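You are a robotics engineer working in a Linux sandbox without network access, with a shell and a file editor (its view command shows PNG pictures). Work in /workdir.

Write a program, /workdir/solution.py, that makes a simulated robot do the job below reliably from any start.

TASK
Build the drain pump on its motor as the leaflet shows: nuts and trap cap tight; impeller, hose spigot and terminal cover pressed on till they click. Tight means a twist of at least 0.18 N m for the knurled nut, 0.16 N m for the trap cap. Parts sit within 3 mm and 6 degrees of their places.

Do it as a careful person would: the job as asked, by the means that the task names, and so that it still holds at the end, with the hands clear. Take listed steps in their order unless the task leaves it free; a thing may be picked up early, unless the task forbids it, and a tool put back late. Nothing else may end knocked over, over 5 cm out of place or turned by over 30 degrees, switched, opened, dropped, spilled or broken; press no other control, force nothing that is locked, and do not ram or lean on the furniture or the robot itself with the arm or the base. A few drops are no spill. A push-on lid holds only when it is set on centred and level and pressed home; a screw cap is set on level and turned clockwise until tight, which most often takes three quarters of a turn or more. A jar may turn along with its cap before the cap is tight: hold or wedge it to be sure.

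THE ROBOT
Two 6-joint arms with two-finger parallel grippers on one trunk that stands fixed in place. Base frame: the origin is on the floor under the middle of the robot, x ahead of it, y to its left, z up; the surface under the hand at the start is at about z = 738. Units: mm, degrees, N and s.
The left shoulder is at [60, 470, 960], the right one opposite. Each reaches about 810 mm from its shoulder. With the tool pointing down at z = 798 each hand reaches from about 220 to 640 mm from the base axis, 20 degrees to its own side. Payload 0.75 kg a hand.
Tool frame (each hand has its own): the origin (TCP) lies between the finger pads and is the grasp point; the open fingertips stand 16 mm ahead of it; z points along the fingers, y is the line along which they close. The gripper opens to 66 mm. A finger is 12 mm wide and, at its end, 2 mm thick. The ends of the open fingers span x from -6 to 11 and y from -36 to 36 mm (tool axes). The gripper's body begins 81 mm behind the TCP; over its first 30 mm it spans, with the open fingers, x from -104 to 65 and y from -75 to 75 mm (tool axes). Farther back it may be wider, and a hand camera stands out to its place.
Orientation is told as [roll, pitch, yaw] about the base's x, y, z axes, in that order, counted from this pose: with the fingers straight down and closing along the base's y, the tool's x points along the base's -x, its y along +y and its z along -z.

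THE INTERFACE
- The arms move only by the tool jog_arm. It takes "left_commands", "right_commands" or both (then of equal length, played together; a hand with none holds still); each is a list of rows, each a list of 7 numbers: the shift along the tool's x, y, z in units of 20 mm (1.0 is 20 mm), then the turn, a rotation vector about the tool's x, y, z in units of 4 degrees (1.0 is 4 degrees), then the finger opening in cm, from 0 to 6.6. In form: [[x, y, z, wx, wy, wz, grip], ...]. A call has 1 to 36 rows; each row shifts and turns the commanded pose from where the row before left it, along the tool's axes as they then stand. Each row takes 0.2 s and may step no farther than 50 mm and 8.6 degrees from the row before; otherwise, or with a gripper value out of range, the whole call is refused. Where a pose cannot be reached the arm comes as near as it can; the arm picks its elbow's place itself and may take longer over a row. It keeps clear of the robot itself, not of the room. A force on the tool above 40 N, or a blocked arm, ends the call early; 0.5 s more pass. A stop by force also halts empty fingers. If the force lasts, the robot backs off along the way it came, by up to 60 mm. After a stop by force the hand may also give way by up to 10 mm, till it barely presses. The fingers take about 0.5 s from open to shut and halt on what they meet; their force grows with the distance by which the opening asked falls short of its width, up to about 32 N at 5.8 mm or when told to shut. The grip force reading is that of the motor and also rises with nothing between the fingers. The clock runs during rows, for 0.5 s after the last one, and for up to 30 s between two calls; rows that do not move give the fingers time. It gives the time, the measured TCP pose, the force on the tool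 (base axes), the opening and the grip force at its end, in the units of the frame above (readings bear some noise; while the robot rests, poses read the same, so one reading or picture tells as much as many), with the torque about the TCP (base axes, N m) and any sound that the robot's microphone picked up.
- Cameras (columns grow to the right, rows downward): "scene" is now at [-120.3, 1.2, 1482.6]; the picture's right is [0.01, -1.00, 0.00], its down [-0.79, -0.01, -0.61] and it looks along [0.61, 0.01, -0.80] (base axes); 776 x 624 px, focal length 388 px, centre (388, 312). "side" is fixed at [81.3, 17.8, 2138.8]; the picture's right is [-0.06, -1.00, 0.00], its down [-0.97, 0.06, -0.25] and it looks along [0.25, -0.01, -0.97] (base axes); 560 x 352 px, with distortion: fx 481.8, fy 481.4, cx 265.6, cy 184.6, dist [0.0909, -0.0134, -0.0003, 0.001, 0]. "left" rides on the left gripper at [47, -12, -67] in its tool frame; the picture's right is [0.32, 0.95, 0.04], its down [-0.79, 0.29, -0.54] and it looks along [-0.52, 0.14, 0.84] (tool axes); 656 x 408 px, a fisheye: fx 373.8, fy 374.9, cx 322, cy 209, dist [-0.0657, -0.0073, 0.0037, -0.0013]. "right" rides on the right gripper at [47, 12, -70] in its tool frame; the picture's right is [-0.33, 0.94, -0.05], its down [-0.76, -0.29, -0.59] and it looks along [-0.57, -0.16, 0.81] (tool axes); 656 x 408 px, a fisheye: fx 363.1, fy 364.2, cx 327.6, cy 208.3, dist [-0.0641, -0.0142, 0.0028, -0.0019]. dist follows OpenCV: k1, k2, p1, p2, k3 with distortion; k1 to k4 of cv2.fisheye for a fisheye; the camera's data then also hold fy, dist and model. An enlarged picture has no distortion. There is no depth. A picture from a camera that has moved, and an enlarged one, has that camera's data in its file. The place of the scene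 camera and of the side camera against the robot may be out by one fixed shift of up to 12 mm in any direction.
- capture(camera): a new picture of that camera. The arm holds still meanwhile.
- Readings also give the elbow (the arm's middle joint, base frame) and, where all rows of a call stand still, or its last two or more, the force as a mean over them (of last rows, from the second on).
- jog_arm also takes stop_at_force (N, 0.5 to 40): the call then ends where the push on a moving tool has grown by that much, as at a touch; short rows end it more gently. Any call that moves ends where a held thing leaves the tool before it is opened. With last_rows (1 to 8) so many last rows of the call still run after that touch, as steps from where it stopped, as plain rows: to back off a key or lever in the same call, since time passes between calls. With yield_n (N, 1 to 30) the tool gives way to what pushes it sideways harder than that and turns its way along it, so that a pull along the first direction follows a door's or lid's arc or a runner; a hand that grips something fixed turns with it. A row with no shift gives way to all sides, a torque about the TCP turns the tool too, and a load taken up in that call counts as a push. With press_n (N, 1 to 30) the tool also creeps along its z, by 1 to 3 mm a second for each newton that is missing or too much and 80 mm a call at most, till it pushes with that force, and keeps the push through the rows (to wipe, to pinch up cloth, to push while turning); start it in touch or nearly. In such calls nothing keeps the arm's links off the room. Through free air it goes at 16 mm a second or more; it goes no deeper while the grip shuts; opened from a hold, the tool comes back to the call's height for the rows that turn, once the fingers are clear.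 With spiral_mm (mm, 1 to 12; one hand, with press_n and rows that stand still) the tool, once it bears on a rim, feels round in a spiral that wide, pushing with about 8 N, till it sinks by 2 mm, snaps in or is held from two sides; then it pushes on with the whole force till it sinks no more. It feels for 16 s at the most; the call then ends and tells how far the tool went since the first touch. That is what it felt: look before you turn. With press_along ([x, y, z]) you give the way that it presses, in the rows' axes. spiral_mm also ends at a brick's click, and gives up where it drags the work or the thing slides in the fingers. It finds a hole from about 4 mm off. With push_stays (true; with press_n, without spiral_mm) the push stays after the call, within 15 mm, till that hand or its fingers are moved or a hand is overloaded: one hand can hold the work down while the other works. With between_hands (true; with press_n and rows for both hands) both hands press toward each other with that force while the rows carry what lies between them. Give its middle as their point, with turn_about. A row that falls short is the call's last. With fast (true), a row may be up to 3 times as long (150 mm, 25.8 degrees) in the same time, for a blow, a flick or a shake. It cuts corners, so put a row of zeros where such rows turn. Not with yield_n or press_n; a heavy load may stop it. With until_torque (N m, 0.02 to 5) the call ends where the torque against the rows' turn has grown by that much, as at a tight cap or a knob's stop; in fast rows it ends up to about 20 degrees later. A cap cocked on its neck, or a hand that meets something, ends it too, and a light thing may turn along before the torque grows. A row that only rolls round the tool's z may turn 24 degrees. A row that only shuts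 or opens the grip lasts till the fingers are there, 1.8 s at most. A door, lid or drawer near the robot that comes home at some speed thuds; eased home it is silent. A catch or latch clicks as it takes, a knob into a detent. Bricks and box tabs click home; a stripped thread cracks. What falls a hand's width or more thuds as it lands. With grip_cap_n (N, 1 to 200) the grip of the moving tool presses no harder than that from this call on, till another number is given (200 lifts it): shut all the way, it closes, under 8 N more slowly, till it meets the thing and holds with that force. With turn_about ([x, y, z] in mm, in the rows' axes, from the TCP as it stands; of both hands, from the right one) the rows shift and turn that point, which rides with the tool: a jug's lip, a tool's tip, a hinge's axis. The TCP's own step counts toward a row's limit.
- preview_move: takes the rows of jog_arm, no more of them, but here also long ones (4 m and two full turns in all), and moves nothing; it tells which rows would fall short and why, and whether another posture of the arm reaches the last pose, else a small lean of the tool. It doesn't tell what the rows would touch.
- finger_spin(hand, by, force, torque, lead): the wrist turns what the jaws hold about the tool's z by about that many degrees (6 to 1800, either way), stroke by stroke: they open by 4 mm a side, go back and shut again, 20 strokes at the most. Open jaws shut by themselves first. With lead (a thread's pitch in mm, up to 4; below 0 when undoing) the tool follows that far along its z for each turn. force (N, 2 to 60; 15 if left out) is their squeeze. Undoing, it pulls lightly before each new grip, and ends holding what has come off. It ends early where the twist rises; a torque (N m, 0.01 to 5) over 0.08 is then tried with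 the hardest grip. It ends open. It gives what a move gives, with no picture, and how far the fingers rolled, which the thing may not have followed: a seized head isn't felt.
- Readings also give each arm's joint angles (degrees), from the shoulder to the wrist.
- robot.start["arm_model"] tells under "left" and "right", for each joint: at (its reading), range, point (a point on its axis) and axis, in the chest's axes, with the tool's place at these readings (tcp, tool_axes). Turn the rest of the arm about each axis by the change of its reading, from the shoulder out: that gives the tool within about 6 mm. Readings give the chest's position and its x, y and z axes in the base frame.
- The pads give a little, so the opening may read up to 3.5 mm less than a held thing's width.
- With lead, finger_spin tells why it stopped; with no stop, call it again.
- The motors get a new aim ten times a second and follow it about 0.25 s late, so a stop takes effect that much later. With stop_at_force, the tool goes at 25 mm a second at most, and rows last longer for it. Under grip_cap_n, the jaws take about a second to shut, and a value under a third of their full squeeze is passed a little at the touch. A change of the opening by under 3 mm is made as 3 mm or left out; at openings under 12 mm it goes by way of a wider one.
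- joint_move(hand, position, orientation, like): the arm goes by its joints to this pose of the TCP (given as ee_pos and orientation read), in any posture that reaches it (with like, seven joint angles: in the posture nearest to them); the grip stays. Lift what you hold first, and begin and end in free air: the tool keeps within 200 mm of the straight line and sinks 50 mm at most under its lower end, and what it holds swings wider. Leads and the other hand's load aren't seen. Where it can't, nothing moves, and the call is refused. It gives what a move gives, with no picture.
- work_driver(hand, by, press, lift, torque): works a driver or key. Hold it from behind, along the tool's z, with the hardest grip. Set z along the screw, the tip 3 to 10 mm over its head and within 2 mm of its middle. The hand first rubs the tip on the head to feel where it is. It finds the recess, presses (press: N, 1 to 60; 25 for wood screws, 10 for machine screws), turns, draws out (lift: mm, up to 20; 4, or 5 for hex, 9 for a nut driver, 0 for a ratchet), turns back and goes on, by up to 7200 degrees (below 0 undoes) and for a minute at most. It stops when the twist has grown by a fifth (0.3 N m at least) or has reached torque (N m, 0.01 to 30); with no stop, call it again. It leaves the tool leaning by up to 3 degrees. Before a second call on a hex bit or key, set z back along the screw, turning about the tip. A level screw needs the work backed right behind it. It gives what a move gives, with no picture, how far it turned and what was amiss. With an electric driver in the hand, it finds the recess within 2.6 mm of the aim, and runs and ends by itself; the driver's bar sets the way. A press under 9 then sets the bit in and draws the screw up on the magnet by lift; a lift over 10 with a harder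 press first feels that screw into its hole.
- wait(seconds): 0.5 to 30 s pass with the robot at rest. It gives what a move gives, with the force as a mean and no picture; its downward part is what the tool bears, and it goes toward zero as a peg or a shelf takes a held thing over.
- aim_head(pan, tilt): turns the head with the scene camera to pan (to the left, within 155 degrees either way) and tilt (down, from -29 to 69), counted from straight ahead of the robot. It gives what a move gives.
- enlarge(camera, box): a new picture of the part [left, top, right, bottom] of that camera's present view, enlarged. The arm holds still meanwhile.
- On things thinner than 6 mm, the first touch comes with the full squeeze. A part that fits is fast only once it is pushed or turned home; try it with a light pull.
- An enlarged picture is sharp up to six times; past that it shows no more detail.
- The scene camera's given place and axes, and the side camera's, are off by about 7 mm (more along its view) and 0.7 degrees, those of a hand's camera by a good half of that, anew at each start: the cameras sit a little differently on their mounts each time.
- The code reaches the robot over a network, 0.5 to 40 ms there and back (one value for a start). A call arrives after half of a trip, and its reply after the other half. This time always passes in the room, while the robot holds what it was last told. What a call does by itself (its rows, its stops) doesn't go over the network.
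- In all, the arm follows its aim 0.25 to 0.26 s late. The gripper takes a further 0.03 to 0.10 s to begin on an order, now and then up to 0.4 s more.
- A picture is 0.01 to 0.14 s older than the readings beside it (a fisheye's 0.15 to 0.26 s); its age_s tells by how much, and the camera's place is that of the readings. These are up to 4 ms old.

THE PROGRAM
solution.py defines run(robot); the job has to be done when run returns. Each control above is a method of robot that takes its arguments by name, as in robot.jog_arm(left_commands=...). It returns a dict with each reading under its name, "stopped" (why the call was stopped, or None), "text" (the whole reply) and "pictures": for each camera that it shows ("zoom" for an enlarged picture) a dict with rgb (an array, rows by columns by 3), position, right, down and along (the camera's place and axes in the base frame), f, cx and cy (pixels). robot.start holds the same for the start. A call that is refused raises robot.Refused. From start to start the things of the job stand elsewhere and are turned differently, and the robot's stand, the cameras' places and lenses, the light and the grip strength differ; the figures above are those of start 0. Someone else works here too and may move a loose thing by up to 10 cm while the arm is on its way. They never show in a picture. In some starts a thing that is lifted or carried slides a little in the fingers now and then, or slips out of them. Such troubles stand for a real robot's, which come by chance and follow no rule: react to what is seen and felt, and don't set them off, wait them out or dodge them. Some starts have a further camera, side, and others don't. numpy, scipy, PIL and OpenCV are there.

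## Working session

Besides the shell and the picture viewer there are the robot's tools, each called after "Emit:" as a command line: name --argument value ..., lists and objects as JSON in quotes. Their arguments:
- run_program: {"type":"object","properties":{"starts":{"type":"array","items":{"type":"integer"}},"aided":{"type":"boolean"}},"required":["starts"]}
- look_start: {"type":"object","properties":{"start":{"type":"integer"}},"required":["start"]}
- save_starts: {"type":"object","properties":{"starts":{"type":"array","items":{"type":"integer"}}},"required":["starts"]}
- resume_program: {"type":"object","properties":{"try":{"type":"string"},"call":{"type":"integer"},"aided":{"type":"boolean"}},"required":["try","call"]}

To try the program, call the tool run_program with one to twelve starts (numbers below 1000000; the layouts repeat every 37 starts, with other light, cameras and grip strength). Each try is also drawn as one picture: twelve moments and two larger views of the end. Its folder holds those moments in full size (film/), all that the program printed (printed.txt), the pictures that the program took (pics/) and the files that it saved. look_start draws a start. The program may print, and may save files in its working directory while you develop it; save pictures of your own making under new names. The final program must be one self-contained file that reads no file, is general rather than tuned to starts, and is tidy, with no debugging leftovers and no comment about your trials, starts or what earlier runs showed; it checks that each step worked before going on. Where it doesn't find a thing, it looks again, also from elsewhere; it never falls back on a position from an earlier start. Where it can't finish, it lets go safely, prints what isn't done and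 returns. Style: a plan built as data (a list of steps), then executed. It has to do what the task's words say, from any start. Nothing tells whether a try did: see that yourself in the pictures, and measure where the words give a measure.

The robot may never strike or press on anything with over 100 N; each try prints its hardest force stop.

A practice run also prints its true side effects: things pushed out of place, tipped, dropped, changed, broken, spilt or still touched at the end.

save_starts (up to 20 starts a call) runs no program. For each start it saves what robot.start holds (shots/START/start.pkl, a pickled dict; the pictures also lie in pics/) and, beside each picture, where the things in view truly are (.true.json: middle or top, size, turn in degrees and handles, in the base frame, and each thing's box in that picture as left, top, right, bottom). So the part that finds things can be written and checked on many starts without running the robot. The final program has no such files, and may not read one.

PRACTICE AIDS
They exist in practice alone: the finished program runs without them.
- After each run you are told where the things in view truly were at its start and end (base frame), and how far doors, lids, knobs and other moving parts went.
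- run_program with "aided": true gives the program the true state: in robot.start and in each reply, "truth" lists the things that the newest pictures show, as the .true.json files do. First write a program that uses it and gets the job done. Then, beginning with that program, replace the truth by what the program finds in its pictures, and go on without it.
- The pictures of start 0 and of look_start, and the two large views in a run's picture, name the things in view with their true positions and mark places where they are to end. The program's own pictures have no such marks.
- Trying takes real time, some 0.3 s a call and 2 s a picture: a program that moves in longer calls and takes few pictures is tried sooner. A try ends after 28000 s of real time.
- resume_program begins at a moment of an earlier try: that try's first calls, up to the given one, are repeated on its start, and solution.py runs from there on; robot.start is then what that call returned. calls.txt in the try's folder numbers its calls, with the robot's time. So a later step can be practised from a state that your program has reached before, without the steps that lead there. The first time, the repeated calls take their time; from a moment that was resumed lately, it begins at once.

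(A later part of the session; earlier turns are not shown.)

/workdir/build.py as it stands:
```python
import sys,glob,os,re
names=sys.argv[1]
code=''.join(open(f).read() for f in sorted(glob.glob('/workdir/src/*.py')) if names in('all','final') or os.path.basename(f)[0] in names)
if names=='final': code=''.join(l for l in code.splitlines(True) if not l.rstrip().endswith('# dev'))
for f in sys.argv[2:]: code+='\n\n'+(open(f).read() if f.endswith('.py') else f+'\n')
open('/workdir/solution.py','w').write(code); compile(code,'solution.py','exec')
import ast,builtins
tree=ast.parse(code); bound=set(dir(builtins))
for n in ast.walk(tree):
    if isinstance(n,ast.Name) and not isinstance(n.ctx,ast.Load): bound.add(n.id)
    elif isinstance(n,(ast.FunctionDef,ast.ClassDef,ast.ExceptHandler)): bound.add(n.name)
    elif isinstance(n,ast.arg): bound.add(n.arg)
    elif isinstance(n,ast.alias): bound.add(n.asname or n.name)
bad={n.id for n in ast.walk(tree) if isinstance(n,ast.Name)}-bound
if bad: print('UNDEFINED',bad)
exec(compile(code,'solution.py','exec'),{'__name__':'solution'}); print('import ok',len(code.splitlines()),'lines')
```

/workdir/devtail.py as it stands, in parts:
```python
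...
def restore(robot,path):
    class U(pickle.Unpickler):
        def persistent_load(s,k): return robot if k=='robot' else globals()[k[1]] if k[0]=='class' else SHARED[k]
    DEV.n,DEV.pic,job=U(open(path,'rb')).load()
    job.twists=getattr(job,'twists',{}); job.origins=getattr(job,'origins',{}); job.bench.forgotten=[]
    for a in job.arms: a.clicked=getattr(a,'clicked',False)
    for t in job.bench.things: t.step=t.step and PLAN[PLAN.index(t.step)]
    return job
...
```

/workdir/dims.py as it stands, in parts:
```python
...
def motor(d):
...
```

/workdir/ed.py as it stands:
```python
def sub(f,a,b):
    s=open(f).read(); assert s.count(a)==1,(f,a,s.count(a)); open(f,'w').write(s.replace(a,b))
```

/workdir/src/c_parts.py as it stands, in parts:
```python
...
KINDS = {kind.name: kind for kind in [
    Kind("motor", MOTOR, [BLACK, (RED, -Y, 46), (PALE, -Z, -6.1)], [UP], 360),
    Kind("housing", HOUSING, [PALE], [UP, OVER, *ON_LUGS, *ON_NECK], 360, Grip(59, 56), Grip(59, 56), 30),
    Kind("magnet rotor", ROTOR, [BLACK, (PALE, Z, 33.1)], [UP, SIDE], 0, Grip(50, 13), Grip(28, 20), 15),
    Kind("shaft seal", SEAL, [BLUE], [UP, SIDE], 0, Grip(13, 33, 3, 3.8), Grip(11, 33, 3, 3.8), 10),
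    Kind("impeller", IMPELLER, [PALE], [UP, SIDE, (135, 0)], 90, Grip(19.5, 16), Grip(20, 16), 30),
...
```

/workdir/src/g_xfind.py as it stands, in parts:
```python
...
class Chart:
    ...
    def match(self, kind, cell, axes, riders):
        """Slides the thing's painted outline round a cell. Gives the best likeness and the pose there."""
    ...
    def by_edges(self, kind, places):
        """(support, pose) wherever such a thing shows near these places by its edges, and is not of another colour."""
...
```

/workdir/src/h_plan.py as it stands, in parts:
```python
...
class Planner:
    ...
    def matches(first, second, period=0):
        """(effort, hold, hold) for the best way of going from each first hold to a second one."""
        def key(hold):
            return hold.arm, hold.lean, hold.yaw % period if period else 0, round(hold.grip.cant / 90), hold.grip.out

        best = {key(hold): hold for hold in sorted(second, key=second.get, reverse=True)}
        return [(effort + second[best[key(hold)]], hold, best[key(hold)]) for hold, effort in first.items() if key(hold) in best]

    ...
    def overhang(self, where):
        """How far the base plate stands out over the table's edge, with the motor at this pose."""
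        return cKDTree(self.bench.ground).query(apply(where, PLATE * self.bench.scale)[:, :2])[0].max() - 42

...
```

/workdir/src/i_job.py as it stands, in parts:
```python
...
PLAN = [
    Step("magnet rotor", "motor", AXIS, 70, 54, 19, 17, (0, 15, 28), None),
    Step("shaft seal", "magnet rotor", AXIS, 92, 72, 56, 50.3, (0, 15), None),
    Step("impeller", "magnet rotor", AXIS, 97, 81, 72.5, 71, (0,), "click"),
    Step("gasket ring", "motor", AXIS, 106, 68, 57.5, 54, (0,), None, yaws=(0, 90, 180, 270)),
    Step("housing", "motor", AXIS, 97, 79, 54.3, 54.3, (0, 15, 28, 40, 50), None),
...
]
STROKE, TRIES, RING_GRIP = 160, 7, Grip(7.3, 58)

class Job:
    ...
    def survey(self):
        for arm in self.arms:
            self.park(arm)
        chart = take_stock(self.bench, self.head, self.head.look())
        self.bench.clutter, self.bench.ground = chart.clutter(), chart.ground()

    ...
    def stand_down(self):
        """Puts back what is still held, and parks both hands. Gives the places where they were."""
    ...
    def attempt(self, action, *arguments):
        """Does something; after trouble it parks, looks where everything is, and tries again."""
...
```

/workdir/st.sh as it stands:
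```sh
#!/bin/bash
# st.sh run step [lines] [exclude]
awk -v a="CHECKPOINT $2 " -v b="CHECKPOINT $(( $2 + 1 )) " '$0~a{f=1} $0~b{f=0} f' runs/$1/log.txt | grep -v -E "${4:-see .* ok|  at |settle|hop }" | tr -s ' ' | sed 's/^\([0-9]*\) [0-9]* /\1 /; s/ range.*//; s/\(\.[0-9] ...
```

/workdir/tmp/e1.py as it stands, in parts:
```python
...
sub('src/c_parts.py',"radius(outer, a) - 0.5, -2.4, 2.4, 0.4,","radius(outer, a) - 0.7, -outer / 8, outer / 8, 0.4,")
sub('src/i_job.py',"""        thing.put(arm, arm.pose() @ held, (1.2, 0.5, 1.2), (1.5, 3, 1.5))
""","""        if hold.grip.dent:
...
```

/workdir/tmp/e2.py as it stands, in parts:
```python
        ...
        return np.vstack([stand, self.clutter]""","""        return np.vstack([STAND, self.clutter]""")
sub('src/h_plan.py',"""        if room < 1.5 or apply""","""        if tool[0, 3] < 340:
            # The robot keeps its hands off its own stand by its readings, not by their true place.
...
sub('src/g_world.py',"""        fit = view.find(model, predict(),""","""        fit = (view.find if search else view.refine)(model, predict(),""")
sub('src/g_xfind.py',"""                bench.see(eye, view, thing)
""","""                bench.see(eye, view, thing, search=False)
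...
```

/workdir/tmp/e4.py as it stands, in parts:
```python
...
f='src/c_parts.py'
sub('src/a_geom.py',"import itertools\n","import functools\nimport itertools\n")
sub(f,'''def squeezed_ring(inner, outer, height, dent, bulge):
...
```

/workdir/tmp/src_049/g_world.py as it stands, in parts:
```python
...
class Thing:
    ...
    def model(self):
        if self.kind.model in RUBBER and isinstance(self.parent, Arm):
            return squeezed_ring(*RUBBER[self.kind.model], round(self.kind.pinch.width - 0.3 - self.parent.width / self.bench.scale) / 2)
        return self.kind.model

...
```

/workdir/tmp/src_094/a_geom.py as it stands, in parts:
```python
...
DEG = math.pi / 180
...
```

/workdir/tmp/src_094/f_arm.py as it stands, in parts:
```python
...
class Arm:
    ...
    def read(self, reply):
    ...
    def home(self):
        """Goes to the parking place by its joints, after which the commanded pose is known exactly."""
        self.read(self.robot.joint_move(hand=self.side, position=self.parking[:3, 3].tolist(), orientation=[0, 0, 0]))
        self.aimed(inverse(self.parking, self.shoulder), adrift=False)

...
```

```bash
cd /workdir && ls runs | tail -3 && ./st.sh 102_start119 3 90 'see [0-9]+ [^g].* ok|  at |settle|yellow|down|among' | cut -c1-130
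```

```text
101_start119
101_start120
102_start119
204 CHECKPOINT 3 call 204
204 hop gasket ring [610.5 298.6 748.3] [318. 24. 744.2] [0. 0. 1.] (0, 345, Grip(height=7, width=4, ahead=3, dent=1.8, cant=0, as
204 take gasket ring left 0 30 (7, 4, 3, 1.8, 0, 27, 0)
210 see 34 gasket ring ok 0.7 459 [-0.8 1.1 -0.3 -0. -0.2 -0. ]
215 width 2.6 3.7 1.9
219 see 35 gasket ring ok 0.6 334 [ 3.8 1.2 -2.3 -7.9 4.9 -0. ]
219 held [ 1.3 -23.9 18.7] [ -4.9 7.5 -56.5]
219 hangs [-3.0 -0.6 1.3]
223 taken 0 0.86
226 see 36 gasket ring NO 0.6 333 [ 0.2 1.7 -5.6 12. -1.2 -0.1]
226 see 36 gasket ring ok 0.6 334 [ 0.1 1.8 -5.4 12.1 -1.1 -0.1]
226 held [ 2. -23.1 23.3] [ -3.9 -2.1 -57.1]
232 take gasket ring right 0 75 (7, 4, 3, 1.8, 0, 27, 0)
238 see 37 gasket ring ok 0.7 448 [-0.1 -0.3 1.4 -0.8 -0.2 0. ]
244 width 2.3 3.7 1.1
248 see 38 gasket ring ok 0.7 328 [ 1.7 -1.6 -3.2 -2.9 -2.1 0. ]
248 held [ 2.5 23.7 19.0] [ 1.5 2.7 -57.2]
248 hangs [-1.2 -1.7 2.2]
252 see 39 gasket ring NO 0.1 507 [-6.5 -1.1 4.3 -1.8 -0.1 -0. ]
252 see 39 gasket ring NO 0.1 419 [ 1.3 -2.1 -10.6 -3.3 -19.4 -0.5]
252 TROUBLE the gasket ring is not in the hand as it was
254 ! jog_arm {'stopped': 'stopped in row 2 (right hand): the held thing left the tool; the commanded pose is now the measured one
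254 TROUBLE the right arm was stopped in row 2 (right hand): the held thing left the tool; the commanded pose is now the measured 
255 ! jog_arm {'stopped': 'stopped in row 2 (right hand): the held thing left the tool; the commanded pose is now the measured one
255 TROUBLE the right arm was stopped in row 2 (right hand): the held thing left the tool; the commanded pose is now the measured 
275 see 40 gasket ring ok 0.8 217 [10.1 9.7 -1.4 1.3 -0.8 0. ]
280 take gasket ring right 0 0 (7, 4, 3, 1.8, 0, 27, 0)
284 see 42 gasket ring ok 0.8 450 [ 0.5 0.4 -0.3 2.7 -1.9 -0. ]
291 width 2.5 3.7 1.6
295 see 43 gasket ring ok 0.6 332 [ -0.8 -1.8 -2.4 7.6 -12.7 0. ]
295 held [ 3.9 23.6 19.1] [ 11.9 -6.9 -55.6]
295 hangs [ 0.7 -0.7 2.2 ]
299 see 44 gasket ring NO 0.5 428 [ -0.2 -0.9 -5.6 -13.5 0.9 0.3]
299 see 44 gasket ring ok 0.5 435 [ -0.2 -0.8 -5.1 -14.6 0.7 0.1]
299 held [ 3.7 23.3 22.7] [ 11.0 4.6 -56.0]
299 hangs [ 0.4 -1. 5.8]
303 see 45 gasket ring ok 0.5 435 [ 0.2 0.2 -1.3 -3.4 -0.8 0.2]
303 held [ 3.5 23.3 23.2] [ 11.6 6.2 -55.7]
306 lowered [1.6 1.4 5.6] 0.07
312 see 46 gasket ring ok 0.6 520 [-0.2 -1.3 1.3 -0.9 0.5 -0. ]
312 seated True [ 0.0 -0.8 0.2] 0.72
316 see 47 gasket ring ok 0.7 562 [-0.5 -0.6 1.1 0.1 -0.2 0. ]
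316 seated True [ 0.0 -0.9 0.3] 0.64
```

```bash
cd /workdir && sed -n 256,263p runs/101_start119/calls.txt && cat > exp33.py <<'E'
def experiment(robot):
    job=restore(robot,'/workdir/runs/101_start119/cp/3.pkl'); b=job.bench; K=KINDS['gasket ring']
    for a in job.arms: a.read(robot.start); a.home(); job.parked.add(a)
    b.fallen.append(K); job.survey()
    job.attempt(job.fit,PLAN[3]); job.stand_down()
E
python build.py all devtail.py exp33.py "TRIES=4" "run=guarded(spied(experiment))"
```

```text
256 411.7 s jog_arm
257 414.4 s jog_arm
258 417.6 s jog_arm
259 419.2 s jog_arm
260 420.1 s jog_arm
261 421.2 s jog_arm
262 423.6 s jog_arm
263 426.5 s jog_arm
import ok 2360 lines
```

Emit:
resume_program --try "101_start119" --call 278

```text
start 119: the program ran to its end; ended at 594 s after 101 calls; force stops 0; side effects: none; picture: runs/103_start119/film.png
truly, at the start (base frame, mm): pump motor middle [454.0, -77.0, 800.0], turned 14.0 degrees; magnet rotor middle [326.0, 16.0, 777.0], turned -54.0 degrees; shaft seal middle [312.0, -24.0, 754.0]; gasket ring middle [610.0, 303.0, 751.0]; pump housing middle [476.0, 107.0, 782.0], turned -115.0 degrees; check valve middle [232.0, -267.0, 759.0], turned -57.0 degrees; coin strainer middle [618.0, -354.0, 766.0], turned 12.0 degrees; impeller middle [324.0, 423.0, 757.0], turned 105.0 degrees; knurled nut middle [344.0, -293.0, 754.0], turned -7.0 degrees; knurled nut middle [475.0, -410.0, 754.0], turned -30.0 degrees; knurled nut middle [392.0, -519.0, 754.0], turned 166.0 degrees; hose spigot middle [302.0, -383.0, 762.0], turned -90.0 degrees; trap cap middle [471.0, -254.0, 760.0], turned -1.0 degrees; terminal cover middle [575.0, -193.0, 756.0], turned 65.0 degrees; rotor block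 middle [368.0, 159.0, 756.0], turned -136.0 degrees
truly, at the end (base frame, mm): pump motor middle [419.0, -140.0, 800.0], turned 44.0 degrees; magnet rotor middle [411.0, -132.0, 792.0], turned -83.0 degrees; shaft seal middle [410.0, -130.0, 800.0]; gasket ring middle [411.0, -132.0, 801.0]; pump housing middle [476.0, 107.0, 782.0], turned -115.0 degrees; check valve middle [232.0, -267.0, 759.0], turned -57.0 degrees; coin strainer middle [618.0, -354.0, 766.0], turned 12.0 degrees; impeller middle [411.0, -132.0, 823.0], turned 89.0 degrees; knurled nut middle [344.0, -293.0, 754.0], turned -7.0 degrees; knurled nut middle [475.0, -410.0, 754.0], turned -30.0 degrees; knurled nut middle [392.0, -519.0, 754.0], turned 166.0 degrees; hose spigot middle [302.0, -383.0, 762.0], turned -90.0 degrees; trap cap middle [471.0, -254.0, 760.0], turned -1.0 degrees; terminal cover middle [575.0, -193.0, 756.0], turned 65.0 degrees
Trouble: the left arm was stopped in row 2 (left hand): the held thing left the tool; the commanded pose is now the measured one.
```

```bash
cd /workdir && grep -E "gasket|TROUBLE|width|held|hangs" runs/103_start119/log.txt | tr -s ' ' | sed 's/Grip(.*//; s/ range.*//' | cut -c1-130 | head -24; python - <<'E'
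from ed import sub
sub('src/i_job.py','STROKE, TRIES, RING_GRIP = 160, 7,','STROKE, TRIES, RING_GRIP = 160, 9,')
E
python build.py final; python -m pyflakes solution.py 2>&1 | head; grep -n -E "log\(|DEV|# dev|truth|checkpoint|open\(|traceback" solution.py; awk '{ if (length($0)>160) c++ } END {print c, "lines >160"}' solution.py; python - <<'E'
import ast,re,collections
s=open('/workdir/solution.py').read(); t=ast.parse(s)
names=[n.name for n in ast.walk(t) if isinstance(n,(ast.FunctionDef,ast.ClassDef))]+[x.id for n in t.body if isinstance(n,ast.Assign) for tg in n.targets for x in ast.walk(tg) if isinstance(x,ast.Name)]
print([n for n in names if len(re.findall(r'\b'+n+r'\b',s))<2])
for f in ast.walk(t):
    if isinstance(f,ast.FunctionDef):
        st={x.id for x in ast.walk(f) if isinstance(x,ast.Name) and isinstance(x.ctx,ast.Store)}|{a.arg for a in f.args.args}; ld={x.id for x in ast.walk(f) if isinstance(x,ast.Name) and isinstance(x.ctx,ast.Load)}
        if st-ld-{'_','self'}: print(f.name,st-ld-{'_','self'})
E
grep -n "#" solution.py | grep -v -- "-----" | cut -c1-170
```

```text
215 447 see 34 gasket ring NO 0.13 168 [-0.3 1.3 0.2 -0.1 0.5 -0. ]
215 447 see 34 gasket ring ok 0.7 204 [-2.1 -0.2 0.5 0.5 1.4 0. ]
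215 447 found gasket ring 1.49 [330.44 28.78 771.25] 90.0
215 447 hop gasket ring [330.44 28.78 771.25] [284.32 62.32 765.93] [-0.58 -0.58 0.57] (0, 90, 
215 447 take gasket ring left 0 90 (4, 8, 3, 3, 80, 27, 0)
220 464 see 35 gasket ring ok 0.61 452 [-2.3 -1. -0.8 -0.7 0.8 0. ]
223 469 ! jog_arm {'stopped': 'stopped in row 2 (left hand): the held thing left the tool; the commanded pose is now the measured 
223 469 TROUBLE the left arm was stopped in row 2 (left hand): the held thing left the tool; the commanded pose is now the measure
236 480 see 36 gasket ring NO 0.22 208 [ 0. -3.2 -4.8 6. -0.7 -0. ]
236 480 see 36 gasket ring ok 0.82 218 [ 0.2 -0.4 -1. -0.7 -0.1 0. ]
236 480 found gasket ring 1.77 [333.25 39.4 748.05] 0.0
241 490 see 37 gasket ring ok 0.8 312 [-0.4 -0.1 1. -1. -2. 0. ]
241 490 take gasket ring right 0 15 (7, 4, 3, 1.8, 0, 27, 0)
247 503 see 38 gasket ring ok 0.77 452 [-0.3 -0.1 1.4 -1.7 -0. 0. ]
256 517 width 2.2 3.74 0.8
260 522 see 39 gasket ring ok 0.69 313 [-0.7 1.1 4.3 12.5 -3. -0.1]
260 522 held [ 3.21 26.36 13.22] [ 3.05 -12.22 -55.89]
260 522 hangs [ 0.28 0.79 -3.32]
264 528 take gasket ring right 0 75 (7, 4, 3, 1.8, 0, 27, 0)
268 534 see 40 gasket ring ok 0.8 455 [-1.5 -2.2 0.9 0.3 -0.2 0. ]
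278 549 width 2.1 3.74 3.5
282 553 see 41 gasket ring ok 0.7 322 [ 0.4 -1.7 -7. -4.1 -5.2 0.1]
282 553 held [ 2.96 23.59 21.82] [ 5.18 3.84 -56.93]
282 553 hangs [ 0.24 -2.33 5.11]
import ok 2230 lines
python3.13: No module named pyflakes
200:        red = np.clip((np.log(rgb + 8.0) @ (1, -1.3, 0.3) - 0.38) / 0.3, 0, 1)[..., None]
221:        return np.log(self.rgb[v, u] + 8.0).T
234:        redness = cv2.blur(np.log(self.rgb + 8.0) @ (1, -1.3, 0.3), (7, 7))
1002:        r, g, b = np.log(cv2.GaussianBlur(cv2.remap(view.rgb, pixels, None, cv2.INTER_LINEAR).astype(np.float32), (0, 0), 0.8) + 8).transpose(2, 0, 1)
3 lines >160
['run', '__getitem__']
419:# A grip is across the part's axis, which crosses the pads `ahead` of the tool's z. Rubber is held by a `dent`
420:# of so many mm. A ring is taken by its wall, `aside` of its axis, with the hand leaning outward by `cant` degrees;
421:# a lug is taken `out` from the axis, across the line of closing.
423:# paint: a colour, then (colour, normal, offset) for what lies beyond a plane;
424:# postures: (tilt, spin) in degrees in which it can lie, the usual one first;
425:# period: the turn in degrees after which it fits again, 0 for any turn;
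426:# pinch: the grip to fit the part with; waist: the grip to carry it with; squeeze in N
458:# rail, hand camera, body with the spare camera mount, wrist: (x0, x1, half width, z0, z1)
611:    # joint zeros, joint gains, sag, link lengths, shoulder shift, shoulder tilt
614:    STIFFNESS = np.array([43.0, 125, 160, 12, 42, 9]) * 1000    # N mm per radian
821:# Points on the robot's own stand: its front edge, and the turret under each shoulder.
927:            # The ring is never quite round, so it is matched at a third of a millimetre to the pixel.
938:        # The bare terminal block has much the same edges as its cover, but is white.
1029:            # What has fallen may lie on the base plate, so that counts as a part of the table.
1061:            # The block has a black sole, and the table's own corners look much like it.
1076:            # Its lugs may reach to other things in the picture.
1173:        # The floor in front of the table may have its colour, but is darker.
1256:            # The robot keeps its hands off its own stand by its readings, not by their true place.
1275:                # A grip that has been tried before at this place did not get the part away.
1318:            # Overturned, the housing covers its collar, but its lugs stand out.
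1326:            # Right by the stand, the fingers only have room below its edge.
1339:        # The ring is set down aslant, and then falls flat.
1372:            # The wrist cannot turn its camera straight outward, so the hand leans out over a cover on the far side.
1375:        # As far as the table's edge allows, the axis keeps well inside, which leaves room to pass parts between the hands.
1394:                # The post creeps out of fingers that close across the pull, so these draw it a short way only.
1434:# Heights are those of the part's foot in the motor's frame. The part is lined up at `hover`, meets its
1435:# mate at `entry`, is lowered by hand to `lowered` and is then brought to its seat by the finish.
1436:# leans: the angles to the part's axis at which the hand may hold it; yaws: the turns about it, where
1437:# not all will do (a finger has to pass between the impeller's blades).
1461:        # origins: the poses of tool and part when each kind of part was last taken from the table
1464:    # ---- moving about
1482:            # A stop of either arm leaves the commanded pose unknown.
1489:            # Tall things may bar the direct way.
1517:    # ---- looking for things
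1571:    # ---- taking and setting down
1601:            # The ring's wall rolls away under fingertips that are not right down on the ground.
1662:            # A wall that is pinched flat clings to the finger afterwards.
1704:        # Seen along its axis, a part does not show how it has swivelled.
1717:            # However it hangs, the ring swings level about the fingertips when it is let go.
1760:    # ---- arranging the bench
1818:    # ---- fetching a part for its seat
1826:        # Where the hand leans back, the part hides its seat from the camera.
1863:    # ---- fitting
1869:        # The housing hardly shows how it is turned, so it stands in for the motor only where it hides it.
1871:        # At the table's edge the motor may rock.
1902:            # The ring stays down in any case: on the way back up it could catch under the impeller.
1923:            # The part may still slip in and click, and would then lift the pump with it.
2007:            # The hand gives way outward, or the finger inside the ring would rub on the impeller and lift it.
2085:            # A seal that is propped on the rim of its bore is rubbed toward its low side.
2103:        # Taken a little beyond its middle, the ring can only slip toward its seat.
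2105:        # Across the line of closing it has to be lifted, or its dented sides would jam on the collar.
2122:            # What has slipped from the fingers may have dropped onto its mate.
2147:    # ---- getting going, and going on after trouble
2177:                # Rubber cannot be felt in the fingers, so they keep above a ring that may have stayed behind.
```

```bash
cd /workdir && sed -n 1,14p solution.py; awk 'length($0)>160 {print FILENAME": "FNR": "$0}' solution.py; cat build.py
```

```text
import contextlib
import functools
import itertools
import math
from collections import namedtuple

import cv2
import numpy as np
from scipy.spatial import cKDTree
from scipy.spatial.transform import Rotation

cv2.setNumThreads(1)
DEG = math.pi / 180
X, Y, Z = np.eye(3)
solution.py: 1126:                 guesses += [(*guess, rank, 2.5) for guess in sorted((self.match(kind, cell, axes, list(riders)) for axes in turns), key=lambda guess: -guess[0])[:3]]
solution.py: 1409:                 cost = (10 * len(poses) + 4 * efforts[hold] + 1.5 * norm(rotvec(inv(poses[0]) @ poses[-1])) / DEG + 0.25 * max(0, self.overhang(poses[-1]) + 8) ** 2
solution.py: 1554:             sightings = [found for y, chart in charts.items() for found in chart.by_edges(kind, list(itertools.product((193, 215), range(y - 140, y + 141, 20))))]
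import sys,glob,os,re
names=sys.argv[1]
code=''.join(open(f).read() for f in sorted(glob.glob('/workdir/src/*.py')) if names in('all','final') or os.path.basename(f)[0] in names)
if names=='final': code=''.join(l for l in code.splitlines(True) if not l.rstrip().endswith('# dev'))
for f in sys.argv[2:]: code+='\n\n'+(open(f).read() if f.endswith('.py') else f+'\n')
open('/workdir/solution.py','w').write(code); compile(code,'solution.py','exec')
import ast,builtins
tree=ast.parse(code); bound=set(dir(builtins))
for n in ast.walk(tree):
    if isinstance(n,ast.Name) and not isinstance(n.ctx,ast.Load): bound.add(n.id)
    elif isinstance(n,(ast.FunctionDef,ast.ClassDef,ast.ExceptHandler)): bound.add(n.name)
    elif isinstance(n,ast.arg): bound.add(n.arg)
    elif isinstance(n,ast.alias): bound.add(n.asname or n.name)
bad={n.id for n in ast.walk(tree) if isinstance(n,ast.Name)}-bound
if bad: print('UNDEFINED',bad)
exec(compile(code,'solution.py','exec'),{'__name__':'solution'}); print('import ok',len(code.splitlines()),'lines')
```

```bash
cd /workdir && python - <<'E'
from ed import sub
sub('src/a_geom.py','import contextlib\n','''"""Builds the drain pump on its motor.

PLAN, near the end of this file, lists the leaflet's steps, and Job executes them. The parts are found by
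colour and located by fitting solid models to the edges in the pictures; the same fits keep both arms and
all cameras calibrated. The motor is first drawn to where an upright hand reaches it. Each step is checked
by eye, by the sound of its click or by the wrist's torque, and is tried again after a fresh look if it fails.
"""
import contextlib
''')
sub('src/g_xfind.py','''                guesses += [(*guess, rank, 2.5) for guess in sorted((self.match(kind, cell, axes, list(riders)) for axes in turns), key=lambda guess: -guess[0])[:3]]
''','''                matches = sorted((self.match(kind, cell, axes, list(riders)) for axes in turns), key=lambda guess: -guess[0])
                guesses += [(*guess, rank, 2.5) for guess in matches[:3]]
''')
sub('src/h_plan.py','''/ DEG + 0.25 * max(0, self.overhang(poses[-1]) + 8) ** 2
                        + sum(20 + 1.2 * thing.kind.model.radius for thing in in_the_way) + 1500 * rubbing)''','''/ DEG + 1500 * rubbing
                        + 0.25 * max(0, self.overhang(poses[-1]) + 8) ** 2 + sum(20 + 1.2 * thing.kind.model.radius for thing in in_the_way))''')
sub('src/i_job.py','''            sightings = [found for y, chart in charts.items() for found in chart.by_edges(''','''            sightings = [found for y, chart in charts.items()
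                         for found in chart.by_edges(''')
E
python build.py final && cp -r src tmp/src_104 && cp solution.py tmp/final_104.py
```

```text
import ok 2239 lines
```

Emit:
run_program --starts '[27,28,29,30,31,32,33]'

```text
start 27: the program ran to its end; ended at 1909 s after 1368 calls; force stops 0; side effects: none; picture: runs/104_start27/film.png
truly, at the start (base frame, mm): pump motor middle [470.0, 67.0, 796.0], turned -177.0 degrees; magnet rotor middle [415.0, 298.0, 772.0], turned 120.0 degrees; shaft seal middle [393.0, -139.0, 748.0]; gasket ring middle [467.0, 495.0, 745.0]; pump housing middle [557.0, 283.0, 777.0], turned -127.0 degrees; check valve middle [574.0, -278.0, 754.0], turned -139.0 degrees; coin strainer middle [640.0, -158.0, 760.0], turned -65.0 degrees; impeller middle [548.0, -78.0, 752.0], turned -91.0 degrees; knurled nut middle [316.0, -121.0, 749.0], turned 25.0 degrees; knurled nut middle [349.0, 43.0, 749.0], turned 51.0 degrees; knurled nut middle [285.0, 20.0, 749.0], turned 60.0 degrees; hose spigot middle [329.0, 438.0, 757.0], turned -68.0 degrees; trap cap middle [409.0, -276.0, 755.0], turned -152.0 degrees; terminal cover middle [370.0, -202.0, 751.0], turned 147.0 degrees; rotor block middle [350.0, 249.0, 751.0], turned -85.0 degrees
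truly, at the end (base frame, mm): pump motor middle [351.0, 102.0, 796.0], turned 174.0 degrees; magnet rotor middle [350.0, 90.0, 787.0], turned 41.0 degrees; shaft seal middle [350.0, 88.0, 796.0]; gasket ring middle [349.0, 90.0, 796.0]; pump housing middle [342.0, 78.0, 829.0], turned 174.0 degrees; check valve middle [295.0, 67.0, 841.0], turned -130.0 degrees; coin strainer middle [349.0, 89.0, 857.0], turned -42.0 degrees; impeller middle [350.0, 90.0, 818.0], turned 129.0 degrees; knurled nut middle [307.0, 127.0, 846.0], turned 1.0 degrees; knurled nut middle [344.0, 33.0, 846.0], turned 83.0 degrees; knurled nut middle [399.0, 117.0, 846.0], turned 95.0 degrees; hose spigot middle [294.0, 67.0, 853.0], turned -111.0 degrees; trap cap middle [349.0, 89.0, 867.0], turned -97.0 degrees; terminal cover middle [357.0, 158.0, 794.0], turned 174.0 degrees; rotor block middle [350.0, 249.0, 751.0], turned -85.0 degrees
Trouble: the left arm was stopped in row 2 (left hand): the held thing left the tool; the commanded pose is now the measured one.
Trouble: the left arm was stopped in row 5 (left hand): the held thing left the tool; the commanded pose is now the measured one.
Tightened: knurled nut 0.27 N m, knurled nut 0.29 N m, knurled nut 0.27 N m, trap cap 0.24 N m
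The pump is built.

start 28: the program ran to its end; ended at 1328 s after 972 calls; force stops 0; side effects: none; picture: runs/104_start28/film.png
truly, at the start (base frame, mm): pump motor middle [425.0, -124.0, 797.0], turned -88.0 degrees; magnet rotor middle [408.0, -315.0, 772.0], turned -109.0 degrees; shaft seal middle [626.0, -424.0, 748.0]; gasket ring middle [296.0, 234.0, 745.0]; pump housing middle [503.0, 107.0, 778.0], turned -150.0 degrees; check valve middle [396.0, -492.0, 754.0], turned -47.0 degrees; coin strainer middle [365.0, -280.0, 761.0], turned 11.0 degrees; impeller middle [462.0, -510.0, 752.0], turned 76.0 degrees; knurled nut middle [531.0, 259.0, 749.0], turned -72.0 degrees; knurled nut middle [586.0, -173.0, 749.0], turned -118.0 degrees; knurled nut middle [410.0, -596.0, 749.0], turned -78.0 degrees; hose spigot middle [302.0, -498.0, 757.0], turned 87.0 degrees; trap cap middle [366.0, 345.0, 755.0], turned -8.0 degrees; terminal cover middle [417.0, -394.0, 751.0], turned -98.0 degrees; rotor block middle [323.0, 36.0, 751.0], turned -66.0 degrees; leaflet middle [733.0, -40.0, 871.0], turned -89.0 degrees
truly, at the end (base frame, mm): pump motor middle [401.0, -160.0, 797.0], turned -98.0 degrees; magnet rotor middle [413.0, -161.0, 788.0], turned -57.0 degrees; shaft seal middle [411.0, -161.0, 797.0]; gasket ring middle [412.0, -161.0, 798.0]; pump housing middle [425.0, -168.0, 831.0], turned -97.0 degrees; check valve middle [435.0, -217.0, 844.0], turned 66.0 degrees; coin strainer middle [413.0, -160.0, 861.0], turned 20.0 degrees; impeller middle [413.0, -161.0, 821.0], turned 128.0 degrees; knurled nut middle [385.0, -109.0, 849.0], turned 162.0 degrees; knurled nut middle [373.0, -205.0, 849.0], turned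 118.0 degrees; knurled nut middle [471.0, -169.0, 849.0], turned 55.0 degrees; hose spigot middle [435.0, -217.0, 857.0], turned -48.0 degrees; trap cap middle [413.0, -160.0, 871.0], turned -134.0 degrees; terminal cover middle [342.0, -152.0, 796.0], turned -97.0 degrees
Tightened: knurled nut 0.27 N m, knurled nut 0.38 N m, knurled nut 0.28 N m, trap cap 0.25 N m
The pump is built.

start 29: the program ran to its end; ended at 1536 s after 1129 calls; force stops 0; side effects: none; picture: runs/104_start29/film.png
truly, at the start (base frame, mm): pump motor middle [459.0, -22.0, 800.0], turned 144.0 degrees; magnet rotor middle [223.0, 306.0, 775.0], turned 171.0 degrees; shaft seal middle [392.0, 267.0, 751.0]; gasket ring middle [377.0, 445.0, 747.0]; pump housing middle [515.0, 165.0, 781.0], turned 108.0 degrees; check valve middle [318.0, -79.0, 756.0], turned -130.0 degrees; coin strainer middle [487.0, -182.0, 763.0], turned -138.0 degrees; impeller middle [368.0, 148.0, 754.0], turned 153.0 degrees; knurled nut middle [364.0, -151.0, 751.0], turned 11.0 degrees; knurled nut middle [290.0, -283.0, 751.0], turned 56.0 degrees; knurled nut middle [266.0, -37.0, 751.0], turned -23.0 degrees; hose spigot middle [490.0, -285.0, 759.0], turned 33.0 degrees; trap cap middle [453.0, -380.0, 757.0], turned 35.0 degrees; terminal cover middle [387.0, -300.0, 753.0], turned 157.0 degrees; rotor block middle [299.0, 176.0, 773.0], turned -85.0 degrees; leaflet middle [744.0, 56.0, 869.0], turned -95.0 degrees
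truly, at the end (base frame, mm): pump motor middle [398.0, -106.0, 800.0], turned 170.0 degrees; magnet rotor middle [396.0, -118.0, 790.0], turned -67.0 degrees; shaft seal middle [397.0, -119.0, 800.0]; gasket ring middle [397.0, -119.0, 800.0]; pump housing middle [389.0, -129.0, 834.0], turned 170.0 degrees; check valve middle [338.0, -137.0, 846.0], turned -139.0 degrees; coin strainer middle [397.0, -118.0, 863.0], turned 164.0 degrees; impeller middle [396.0, -118.0, 823.0], turned 126.0 degrees; knurled nut middle [385.0, -176.0, 851.0], turned 15.0 degrees; knurled nut middle [354.0, -76.0, 851.0], turned 20.0 degrees; knurled nut middle [449.0, -94.0, 851.0], turned 173.0 degrees; hose spigot middle [339.0, -137.0, 859.0], turned 24.0 degrees; trap cap middle [397.0, -118.0, 874.0], turned 26.0 degrees; terminal cover middle [408.0, -48.0, 798.0], turned -11.0 degrees; rotor block middle [299.0, 176.0, 773.0], turned -85.0 degrees
Trouble: the left arm was stopped in row 1 (left hand): the held thing left the tool; the commanded pose is now the measured one.
Trouble: the gasket ring is not where it was.
Tightened: knurled nut 0.27 N m, knurled nut 0.26 N m, knurled nut 0.26 N m, trap cap 0.73 N m
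The pump is built.

start 30: the program ran to its end; ended at 1517 s after 1097 calls; force stops 0; side effects: none; picture: runs/104_start30/film.png
truly, at the start (base frame, mm): pump motor middle [453.0, -28.0, 799.0], turned 0.0 degrees; magnet rotor middle [477.0, 453.0, 772.0], turned -96.0 degrees; shaft seal middle [546.0, -447.0, 747.0]; gasket ring middle [449.0, 259.0, 743.0]; pump housing middle [560.0, 183.0, 778.0], turned 105.0 degrees; check valve middle [611.0, 5.0, 752.0], turned -173.0 degrees; coin strainer middle [542.0, -368.0, 760.0], turned -144.0 degrees; impeller middle [339.0, -378.0, 750.0], turned -86.0 degrees; knurled nut middle [419.0, 126.0, 747.0], turned -19.0 degrees; knurled nut middle [310.0, 339.0, 747.0], turned 31.0 degrees; knurled nut middle [345.0, -204.0, 747.0], turned -76.0 degrees; hose spigot middle [494.0, -251.0, 756.0], turned -36.0 degrees; trap cap middle [306.0, -19.0, 754.0], turned 80.0 degrees; terminal cover middle [431.0, -195.0, 749.0], turned 86.0 degrees; rotor block middle [326.0, 234.0, 770.0], turned -110.0 degrees
truly, at the end (base frame, mm): pump motor middle [360.0, -106.0, 799.0], turned 17.0 degrees; magnet rotor middle [357.0, -94.0, 789.0], turned -49.0 degrees; shaft seal middle [358.0, -93.0, 799.0]; gasket ring middle [357.0, -94.0, 799.0]; pump housing middle [359.0, -78.0, 834.0], turned 17.0 degrees; check valve middle [402.0, -47.0, 848.0], turned 130.0 degrees; coin strainer middle [357.0, -92.0, 865.0], turned -126.0 degrees; impeller middle [357.0, -94.0, 823.0], turned -119.0 degrees; knurled nut middle [416.0, -113.0, 853.0], turned -15.0 degrees; knurled nut middle [318.0, -143.0, 853.0], turned -116.0 degrees; knurled nut middle [338.0, -34.0, 853.0], turned -146.0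 degrees; hose spigot middle [402.0, -47.0, 861.0], turned -118.0 degrees; trap cap middle [357.0, -93.0, 877.0], turned 62.0 degrees; terminal cover middle [379.0, -165.0, 797.0], turned -162.0 degrees; rotor block middle [326.0, 234.0, 770.0], turned -110.0 degrees
Trouble: the gasket ring has slipped in the fingers.
Tightened: knurled nut 0.28 N m, knurled nut 0.28 N m, knurled nut 0.27 N m, trap cap 0.27 N m
The pump is built.

start 31: the program ran to its end; ended at 1449 s after 1069 calls; force stops 0; side effects: none; picture: runs/104_start31/film.png
truly, at the start (base frame, mm): pump motor middle [302.0, -26.0, 801.0], turned -76.0 degrees; magnet rotor middle [208.0, 199.0, 775.0], turned -153.0 degrees; shaft seal middle [489.0, -335.0, 750.0]; gasket ring middle [490.0, 461.0, 747.0]; pump housing middle [495.0, 228.0, 781.0], turned -88.0 degrees; check valve middle [289.0, -218.0, 756.0], turned -52.0 degrees; coin strainer middle [274.0, 465.0, 763.0], turned -27.0 degrees; impeller middle [525.0, -34.0, 754.0], turned 57.0 degrees; knurled nut middle [490.0, 71.0, 751.0], turned 9.0 degrees; knurled nut middle [455.0, -12.0, 751.0], turned 52.0 degrees; knurled nut middle [413.0, -384.0, 751.0], turned -151.0 degrees; hose spigot middle [563.0, -231.0, 759.0], turned 151.0 degrees; trap cap middle [256.0, -403.0, 757.0], turned -46.0 degrees; terminal cover middle [307.0, -151.0, 753.0], turned -8.0 degrees; rotor block middle [295.0, 198.0, 753.0], turned -113.0 degrees; leaflet middle [728.0, 10.0, 868.0], turned -94.0 degrees
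truly, at the end (base frame, mm): pump motor middle [302.0, -34.0, 801.0], turned -83.0 degrees; magnet rotor middle [315.0, -33.0, 791.0], turned -9.0 degrees; shaft seal middle [313.0, -34.0, 801.0]; gasket ring middle [314.0, -32.0, 801.0]; pump housing middle [328.0, -36.0, 835.0], turned -83.0 degrees; check valve middle [351.0, -82.0, 848.0], turned 56.0 degrees; coin strainer middle [315.0, -31.0, 866.0], turned -74.0 degrees; impeller middle [315.0, -33.0, 824.0], turned 51.0 degrees; knurled nut middle [286.0, -86.0, 853.0], turned -35.0 degrees; knurled nut middle [274.0, 12.0, 853.0], turned -129.0 degrees; knurled nut middle [375.0, -25.0, 853.0], turned 35.0 degrees; hose spigot middle [351.0, -83.0, 862.0], turned -18.0 degrees; trap cap middle [315.0, -32.0, 876.0], turned -131.0 degrees; terminal cover middle [243.0, -41.0, 799.0], turned -83.0 degrees; rotor block middle [295.0, 198.0, 753.0], turned -113.0 degrees
Trouble: the left arm was stopped in row 6 (left hand): the held thing left the tool; the commanded pose is now the measured one.
Trouble: the left arm was stopped in row 7 (left hand): the held thing left the tool; the commanded pose is now the measured one.
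Trouble: the knurled nut is not where it was.
Trouble: the check valve is not where it was.
Tightened: knurled nut 0.26 N m, knurled nut 0.30 N m, knurled nut 0.26 N m, trap cap 0.30 N m
The pump is built.

start 32: the program ran to its end; ended at 2035 s after 1321 calls; force stops 0; side effects: none; picture: runs/104_start32/film.png
truly, at the start (base frame, mm): 
truly, at the end (base frame, mm): 
Trouble: the right arm was stopped in row 3 (right hand): the held thing left the tool; the commanded pose is now the measured one.
Trouble: no knurled nut in sight.
Trouble: the knurled nut is not where it was.
Trouble: no knurled nut in sight.
Trouble: the knurled nut is not where it was.
Trouble: no knurled nut in sight.
Trouble: the knurled nut is not where it was.
Trouble: no knurled nut in sight.
Trouble: the knurled nut is not where it was.
Trouble: no knurled nut in sight.
Giving up: too many attempts have failed.
Tightened: knurled nut 0.27 N m, knurled nut 0.28 N m
Not fitted: knurled nut, check valve, hose spigot, coin strainer, trap cap, terminal cover

start 33: the program ran to its end; ended at 1493 s after 1092 calls; force stops 0; side effects: none; picture: runs/104_start33/film.png
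truly, at the start (base frame, mm): pump motor middle [481.0, -21.0, 796.0], turned 23.0 degrees; magnet rotor middle [599.0, 112.0, 770.0], turned 170.0 degrees; shaft seal middle [348.0, 91.0, 745.0]; gasket ring middle [551.0, 476.0, 741.0]; pump housing middle [502.0, 321.0, 776.0], turned 2.0 degrees; check valve middle [297.0, -44.0, 751.0], turned -57.0 degrees; coin strainer middle [434.0, 174.0, 758.0], turned 128.0 degrees; impeller middle [283.0, 84.0, 749.0], turned 65.0 degrees; knurled nut middle [331.0, -158.0, 746.0], turned 122.0 degrees; knurled nut middle [289.0, -245.0, 746.0], turned 43.0 degrees; knurled nut middle [343.0, 11.0, 746.0], turned -4.0 degrees; hose spigot middle [219.0, -128.0, 754.0], turned -131.0 degrees; trap cap middle [478.0, -272.0, 752.0], turned -92.0 degrees; terminal cover middle [541.0, 166.0, 748.0], turned -83.0 degrees; rotor block middle [355.0, 287.0, 748.0], turned -142.0 degrees
truly, at the end (base frame, mm): pump motor middle [374.0, -126.0, 796.0], turned 30.0 degrees; magnet rotor middle [368.0, -115.0, 787.0], turned 135.0 degrees; shaft seal middle [368.0, -117.0, 796.0]; gasket ring middle [368.0, -116.0, 796.0]; pump housing middle [366.0, -101.0, 832.0], turned 29.0 degrees; check valve middle [402.0, -62.0, 845.0], turned 50.0 degrees; coin strainer middle [367.0, -115.0, 862.0], turned 61.0 degrees; impeller middle [368.0, -115.0, 821.0], turned 164.0 degrees; knurled nut middle [429.0, -121.0, 850.0], turned 37.0 degrees; knurled nut middle [342.0, -171.0, 850.0], turned 57.0 degrees; knurled nut middle [338.0, -62.0, 850.0], turned -29.0 degrees; hose spigot middle [402.0, -62.0, 858.0], turned -44.0 degrees; trap cap middle [368.0, -115.0, 873.0], turned -137.0 degrees; terminal cover middle [404.0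, -179.0, 795.0], turned 31.0 degrees; rotor block middle [355.0, 287.0, 748.0], turned -142.0 degrees
Tightened: knurled nut 0.26 N m, knurled nut 0.26 N m, knurled nut 0.28 N m, trap cap 0.26 N m
The pump is built.
```

```bash
cd /workdir; ls runs/104_start32 runs/104_start32/film; ls runs/104_start32/pics | wc -l; ls runs/104_start32/pics | grep png | tail -30 | tr '\n' ' '; grep -n aim_head runs/104_start32/calls.txt | tr '\n' ';'
```

```text
runs/104_start32:
calls.txt
film
film.png
pics
printed.txt
solution.py

runs/104_start32/film:
00_0s.png
01_63s.png
02_161s.png
03_249s.png
04_379s.png
05_705s.png
06_873s.png
07_1191s.png
08_1395s.png
09_1587s.png
10_1907s.png
11_2035s.png
608
836_zoom.png 846_zoom.png 849_zoom.png 858_zoom.png 861_zoom.png 873_zoom.png 876_zoom.png 907_zoom.png 911_zoom.png 917_zoom.png 923_zoom.png 927_zoom.png 933_zoom.png 937_zoom.png 942_zoom.png 948_zoom.png 952_zoom.png 958_zoom.png 962_zoom.png 968_zoom.png 972_zoom.png 980_scene.png 981_zoom.png 982_zoom.png 983_zoom.png 984_zoom.png 985_zoom.png 986_zoom.png 991_zoom.png 997_zoom.png 3:3 4.6 s aim_head;123:123 212.7 s aim_head;138:138 234.5 s aim_head;213:213 357.4 s aim_head;297:297 485.7 s aim_head;922:922 1394.1 s aim_head;946:946 1422.9 s aim_head;1022:1022 1552.0 s aim_head;1046:1046 1585.7 s aim_head;1122:1122 1715.9 s aim_head;1146:1146 1744.1 s aim_head;1222:1222 1874.0 s aim_head;1246:1246 1906.2 s aim_head;
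```

View /workdir/runs/104_start32/film.png

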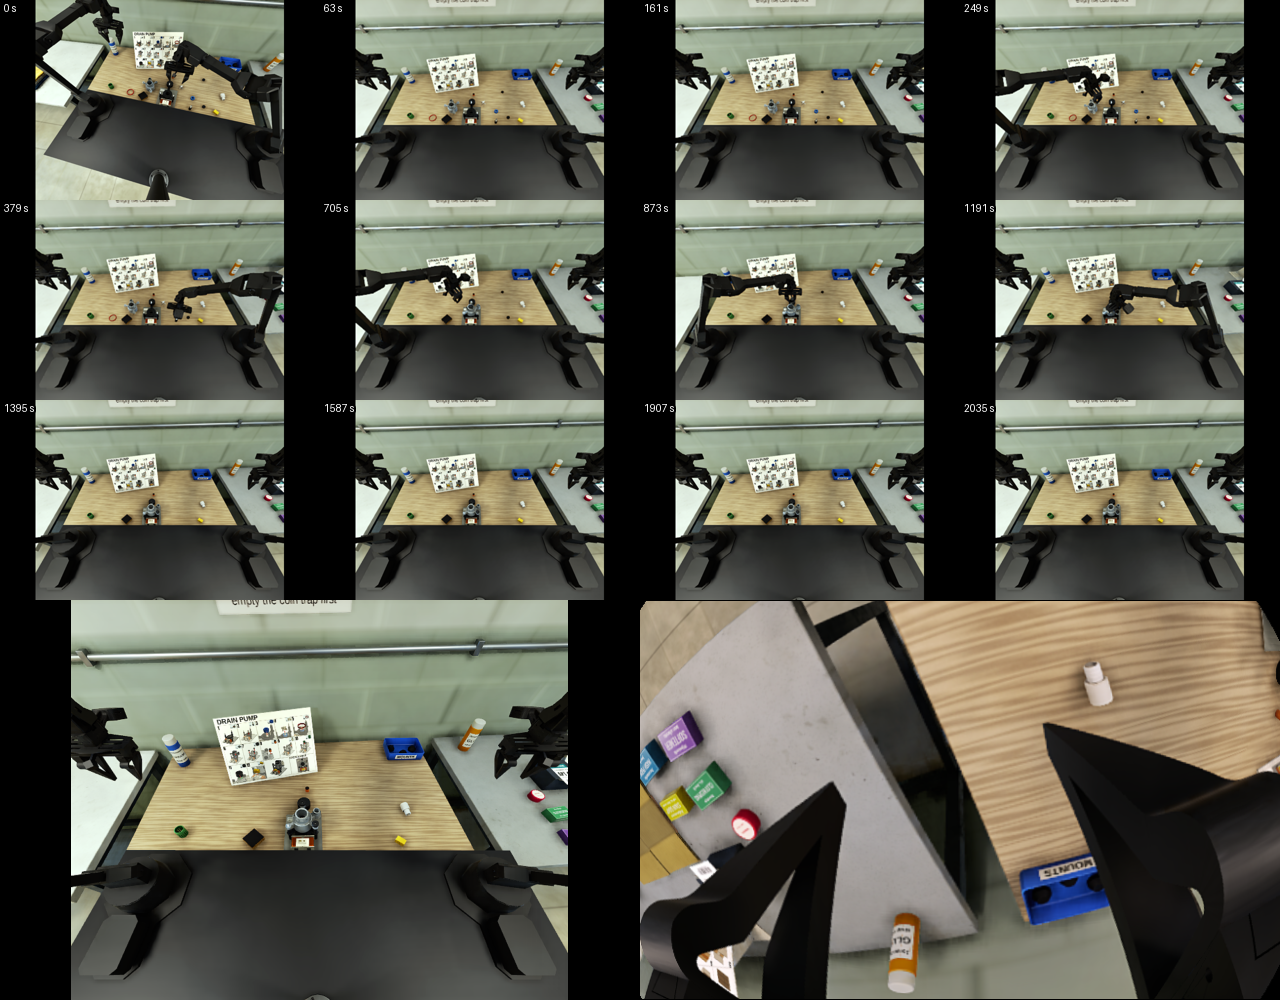

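```bash
cd /workdir/runs/104_start32 && sed -n '812,921p' calls.txt | awk '{printf "%s:%s:%s ", $1,$2,substr($4,1,5)}'; echo; ls pics | grep png | sort -n | awk -F_ '$1>780 && $1<1120 {printf "%s ", $1}'
```

```text
812:1228.9:jog_a 813:1229.6:jog_a 814:1230.3:jog_a 815:1231.3:jog_a 816:1232.0:jog_a 817:1233.0:jog_a 818:1234.1:jog_a 819:1235.2:wait 820:1235.2:enlar 821:1238.9:jog_a 822:1239.9:wait 823:1239.9:enlar 824:1241.0:jog_a 825:1242.7:jog_a 826:1243.9:jog_a 827:1244.8:jog_a 828:1245.5:jog_a 829:1246.2:jog_a 830:1247.0:jog_a 831:1247.7:jog_a 832:1248.4:jog_a 833:1249.1:jog_a 834:1249.8:jog_a 835:1250.6:jog_a 836:1251.3:jog_a 837:1252.2:jog_a 838:1253.0:jog_a 839:1253.7:jog_a 840:1254.4:jog_a 841:1255.1:jog_a 842:1255.8:jog_a 843:1256.8:jog_a 844:1257.6:jog_a 845:1258.5:jog_a 846:1259.2:jog_a 847:1260.0:jog_a 848:1260.9:jog_a 849:1261.8:jog_a 850:1263.9:jog_a 851:1265.1:jog_a 852:1266.1:wait 853:1266.1:enlar 854:1268.4:jog_a 855:1269.3:jog_a 856:1270.3:wait 857:1270.4:enlar 858:1275.9:jog_a 859:1276.7:joint 860:1280.0:jog_a 861:1281.0:jog_a 862:1282.0:wait 863:1282.0:enlar 864:1286.4:jog_a 865:1287.2:joint 866:1290.7:jog_a 867:1291.6:jog_a 868:1292.6:wait 869:1292.6:enlar 870:1296.4:jog_a 871:1297.3:jog_a 872:1298.3:wait 873:1298.3:enlar 874:1302.7:jog_a 875:1303.4:joint 876:1308.0:jog_a 877:1309.0:jog_a 878:1310.0:wait 879:1310.0:enlar 880:1315.0:jog_a 881:1316.0:jog_a 882:1317.0:wait 883:1317.0:enlar 884:1321.5:jog_a 885:1322.4:jog_a 886:1323.5:wait 887:1323.5:enlar 888:1326.3:jog_a 889:1327.1:joint 890:1329.0:jog_a 891:1329.9:jog_a 892:1331.0:wait 893:1331.0:enlar 894:1334.4:jog_a 895:1335.3:jog_a 896:1336.3:wait 897:1336.3:enlar 898:1340.1:jog_a 899:1340.8:joint 900:1343.2:jog_a 901:1344.1:jog_a 902:1345.1:wait 903:1345.1:enlar 904:1348.7:jog_a 905:1349.7:jog_a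 906:1350.7:wait 907:1350.7:enlar 908:1355.0:jog_a 909:1355.8:joint 910:1359.3:jog_a 911:1360.3:jog_a 912:1361.3:wait 913:1361.3:enlar 914:1364.8:jog_a 915:1365.7:jog_a 916:1366.7:wait 917:1366.7:enlar 918:1387.7:jog_a 919:1388.6:jog_a 920:1391.0:jog_a 921:1393.1:jog_a 
781 785 794 798 813 816 823 826 833 836 846 849 858 861 873 876 907 911 917 923 927 933 937 942 948 952 958 962 968 972 980 981 982 983 984 985 986 991 997 1004 1005 1006 1007 1008 1009 1010 1015 1019 1025 1029 1035 1039 1043 1049 1053 1060 1064 1070 1074 1081 1082 1083 1084 1085 1086 1087 1092 1098 1105 1106 1107 1108 1109 1110 1111 1116 
```

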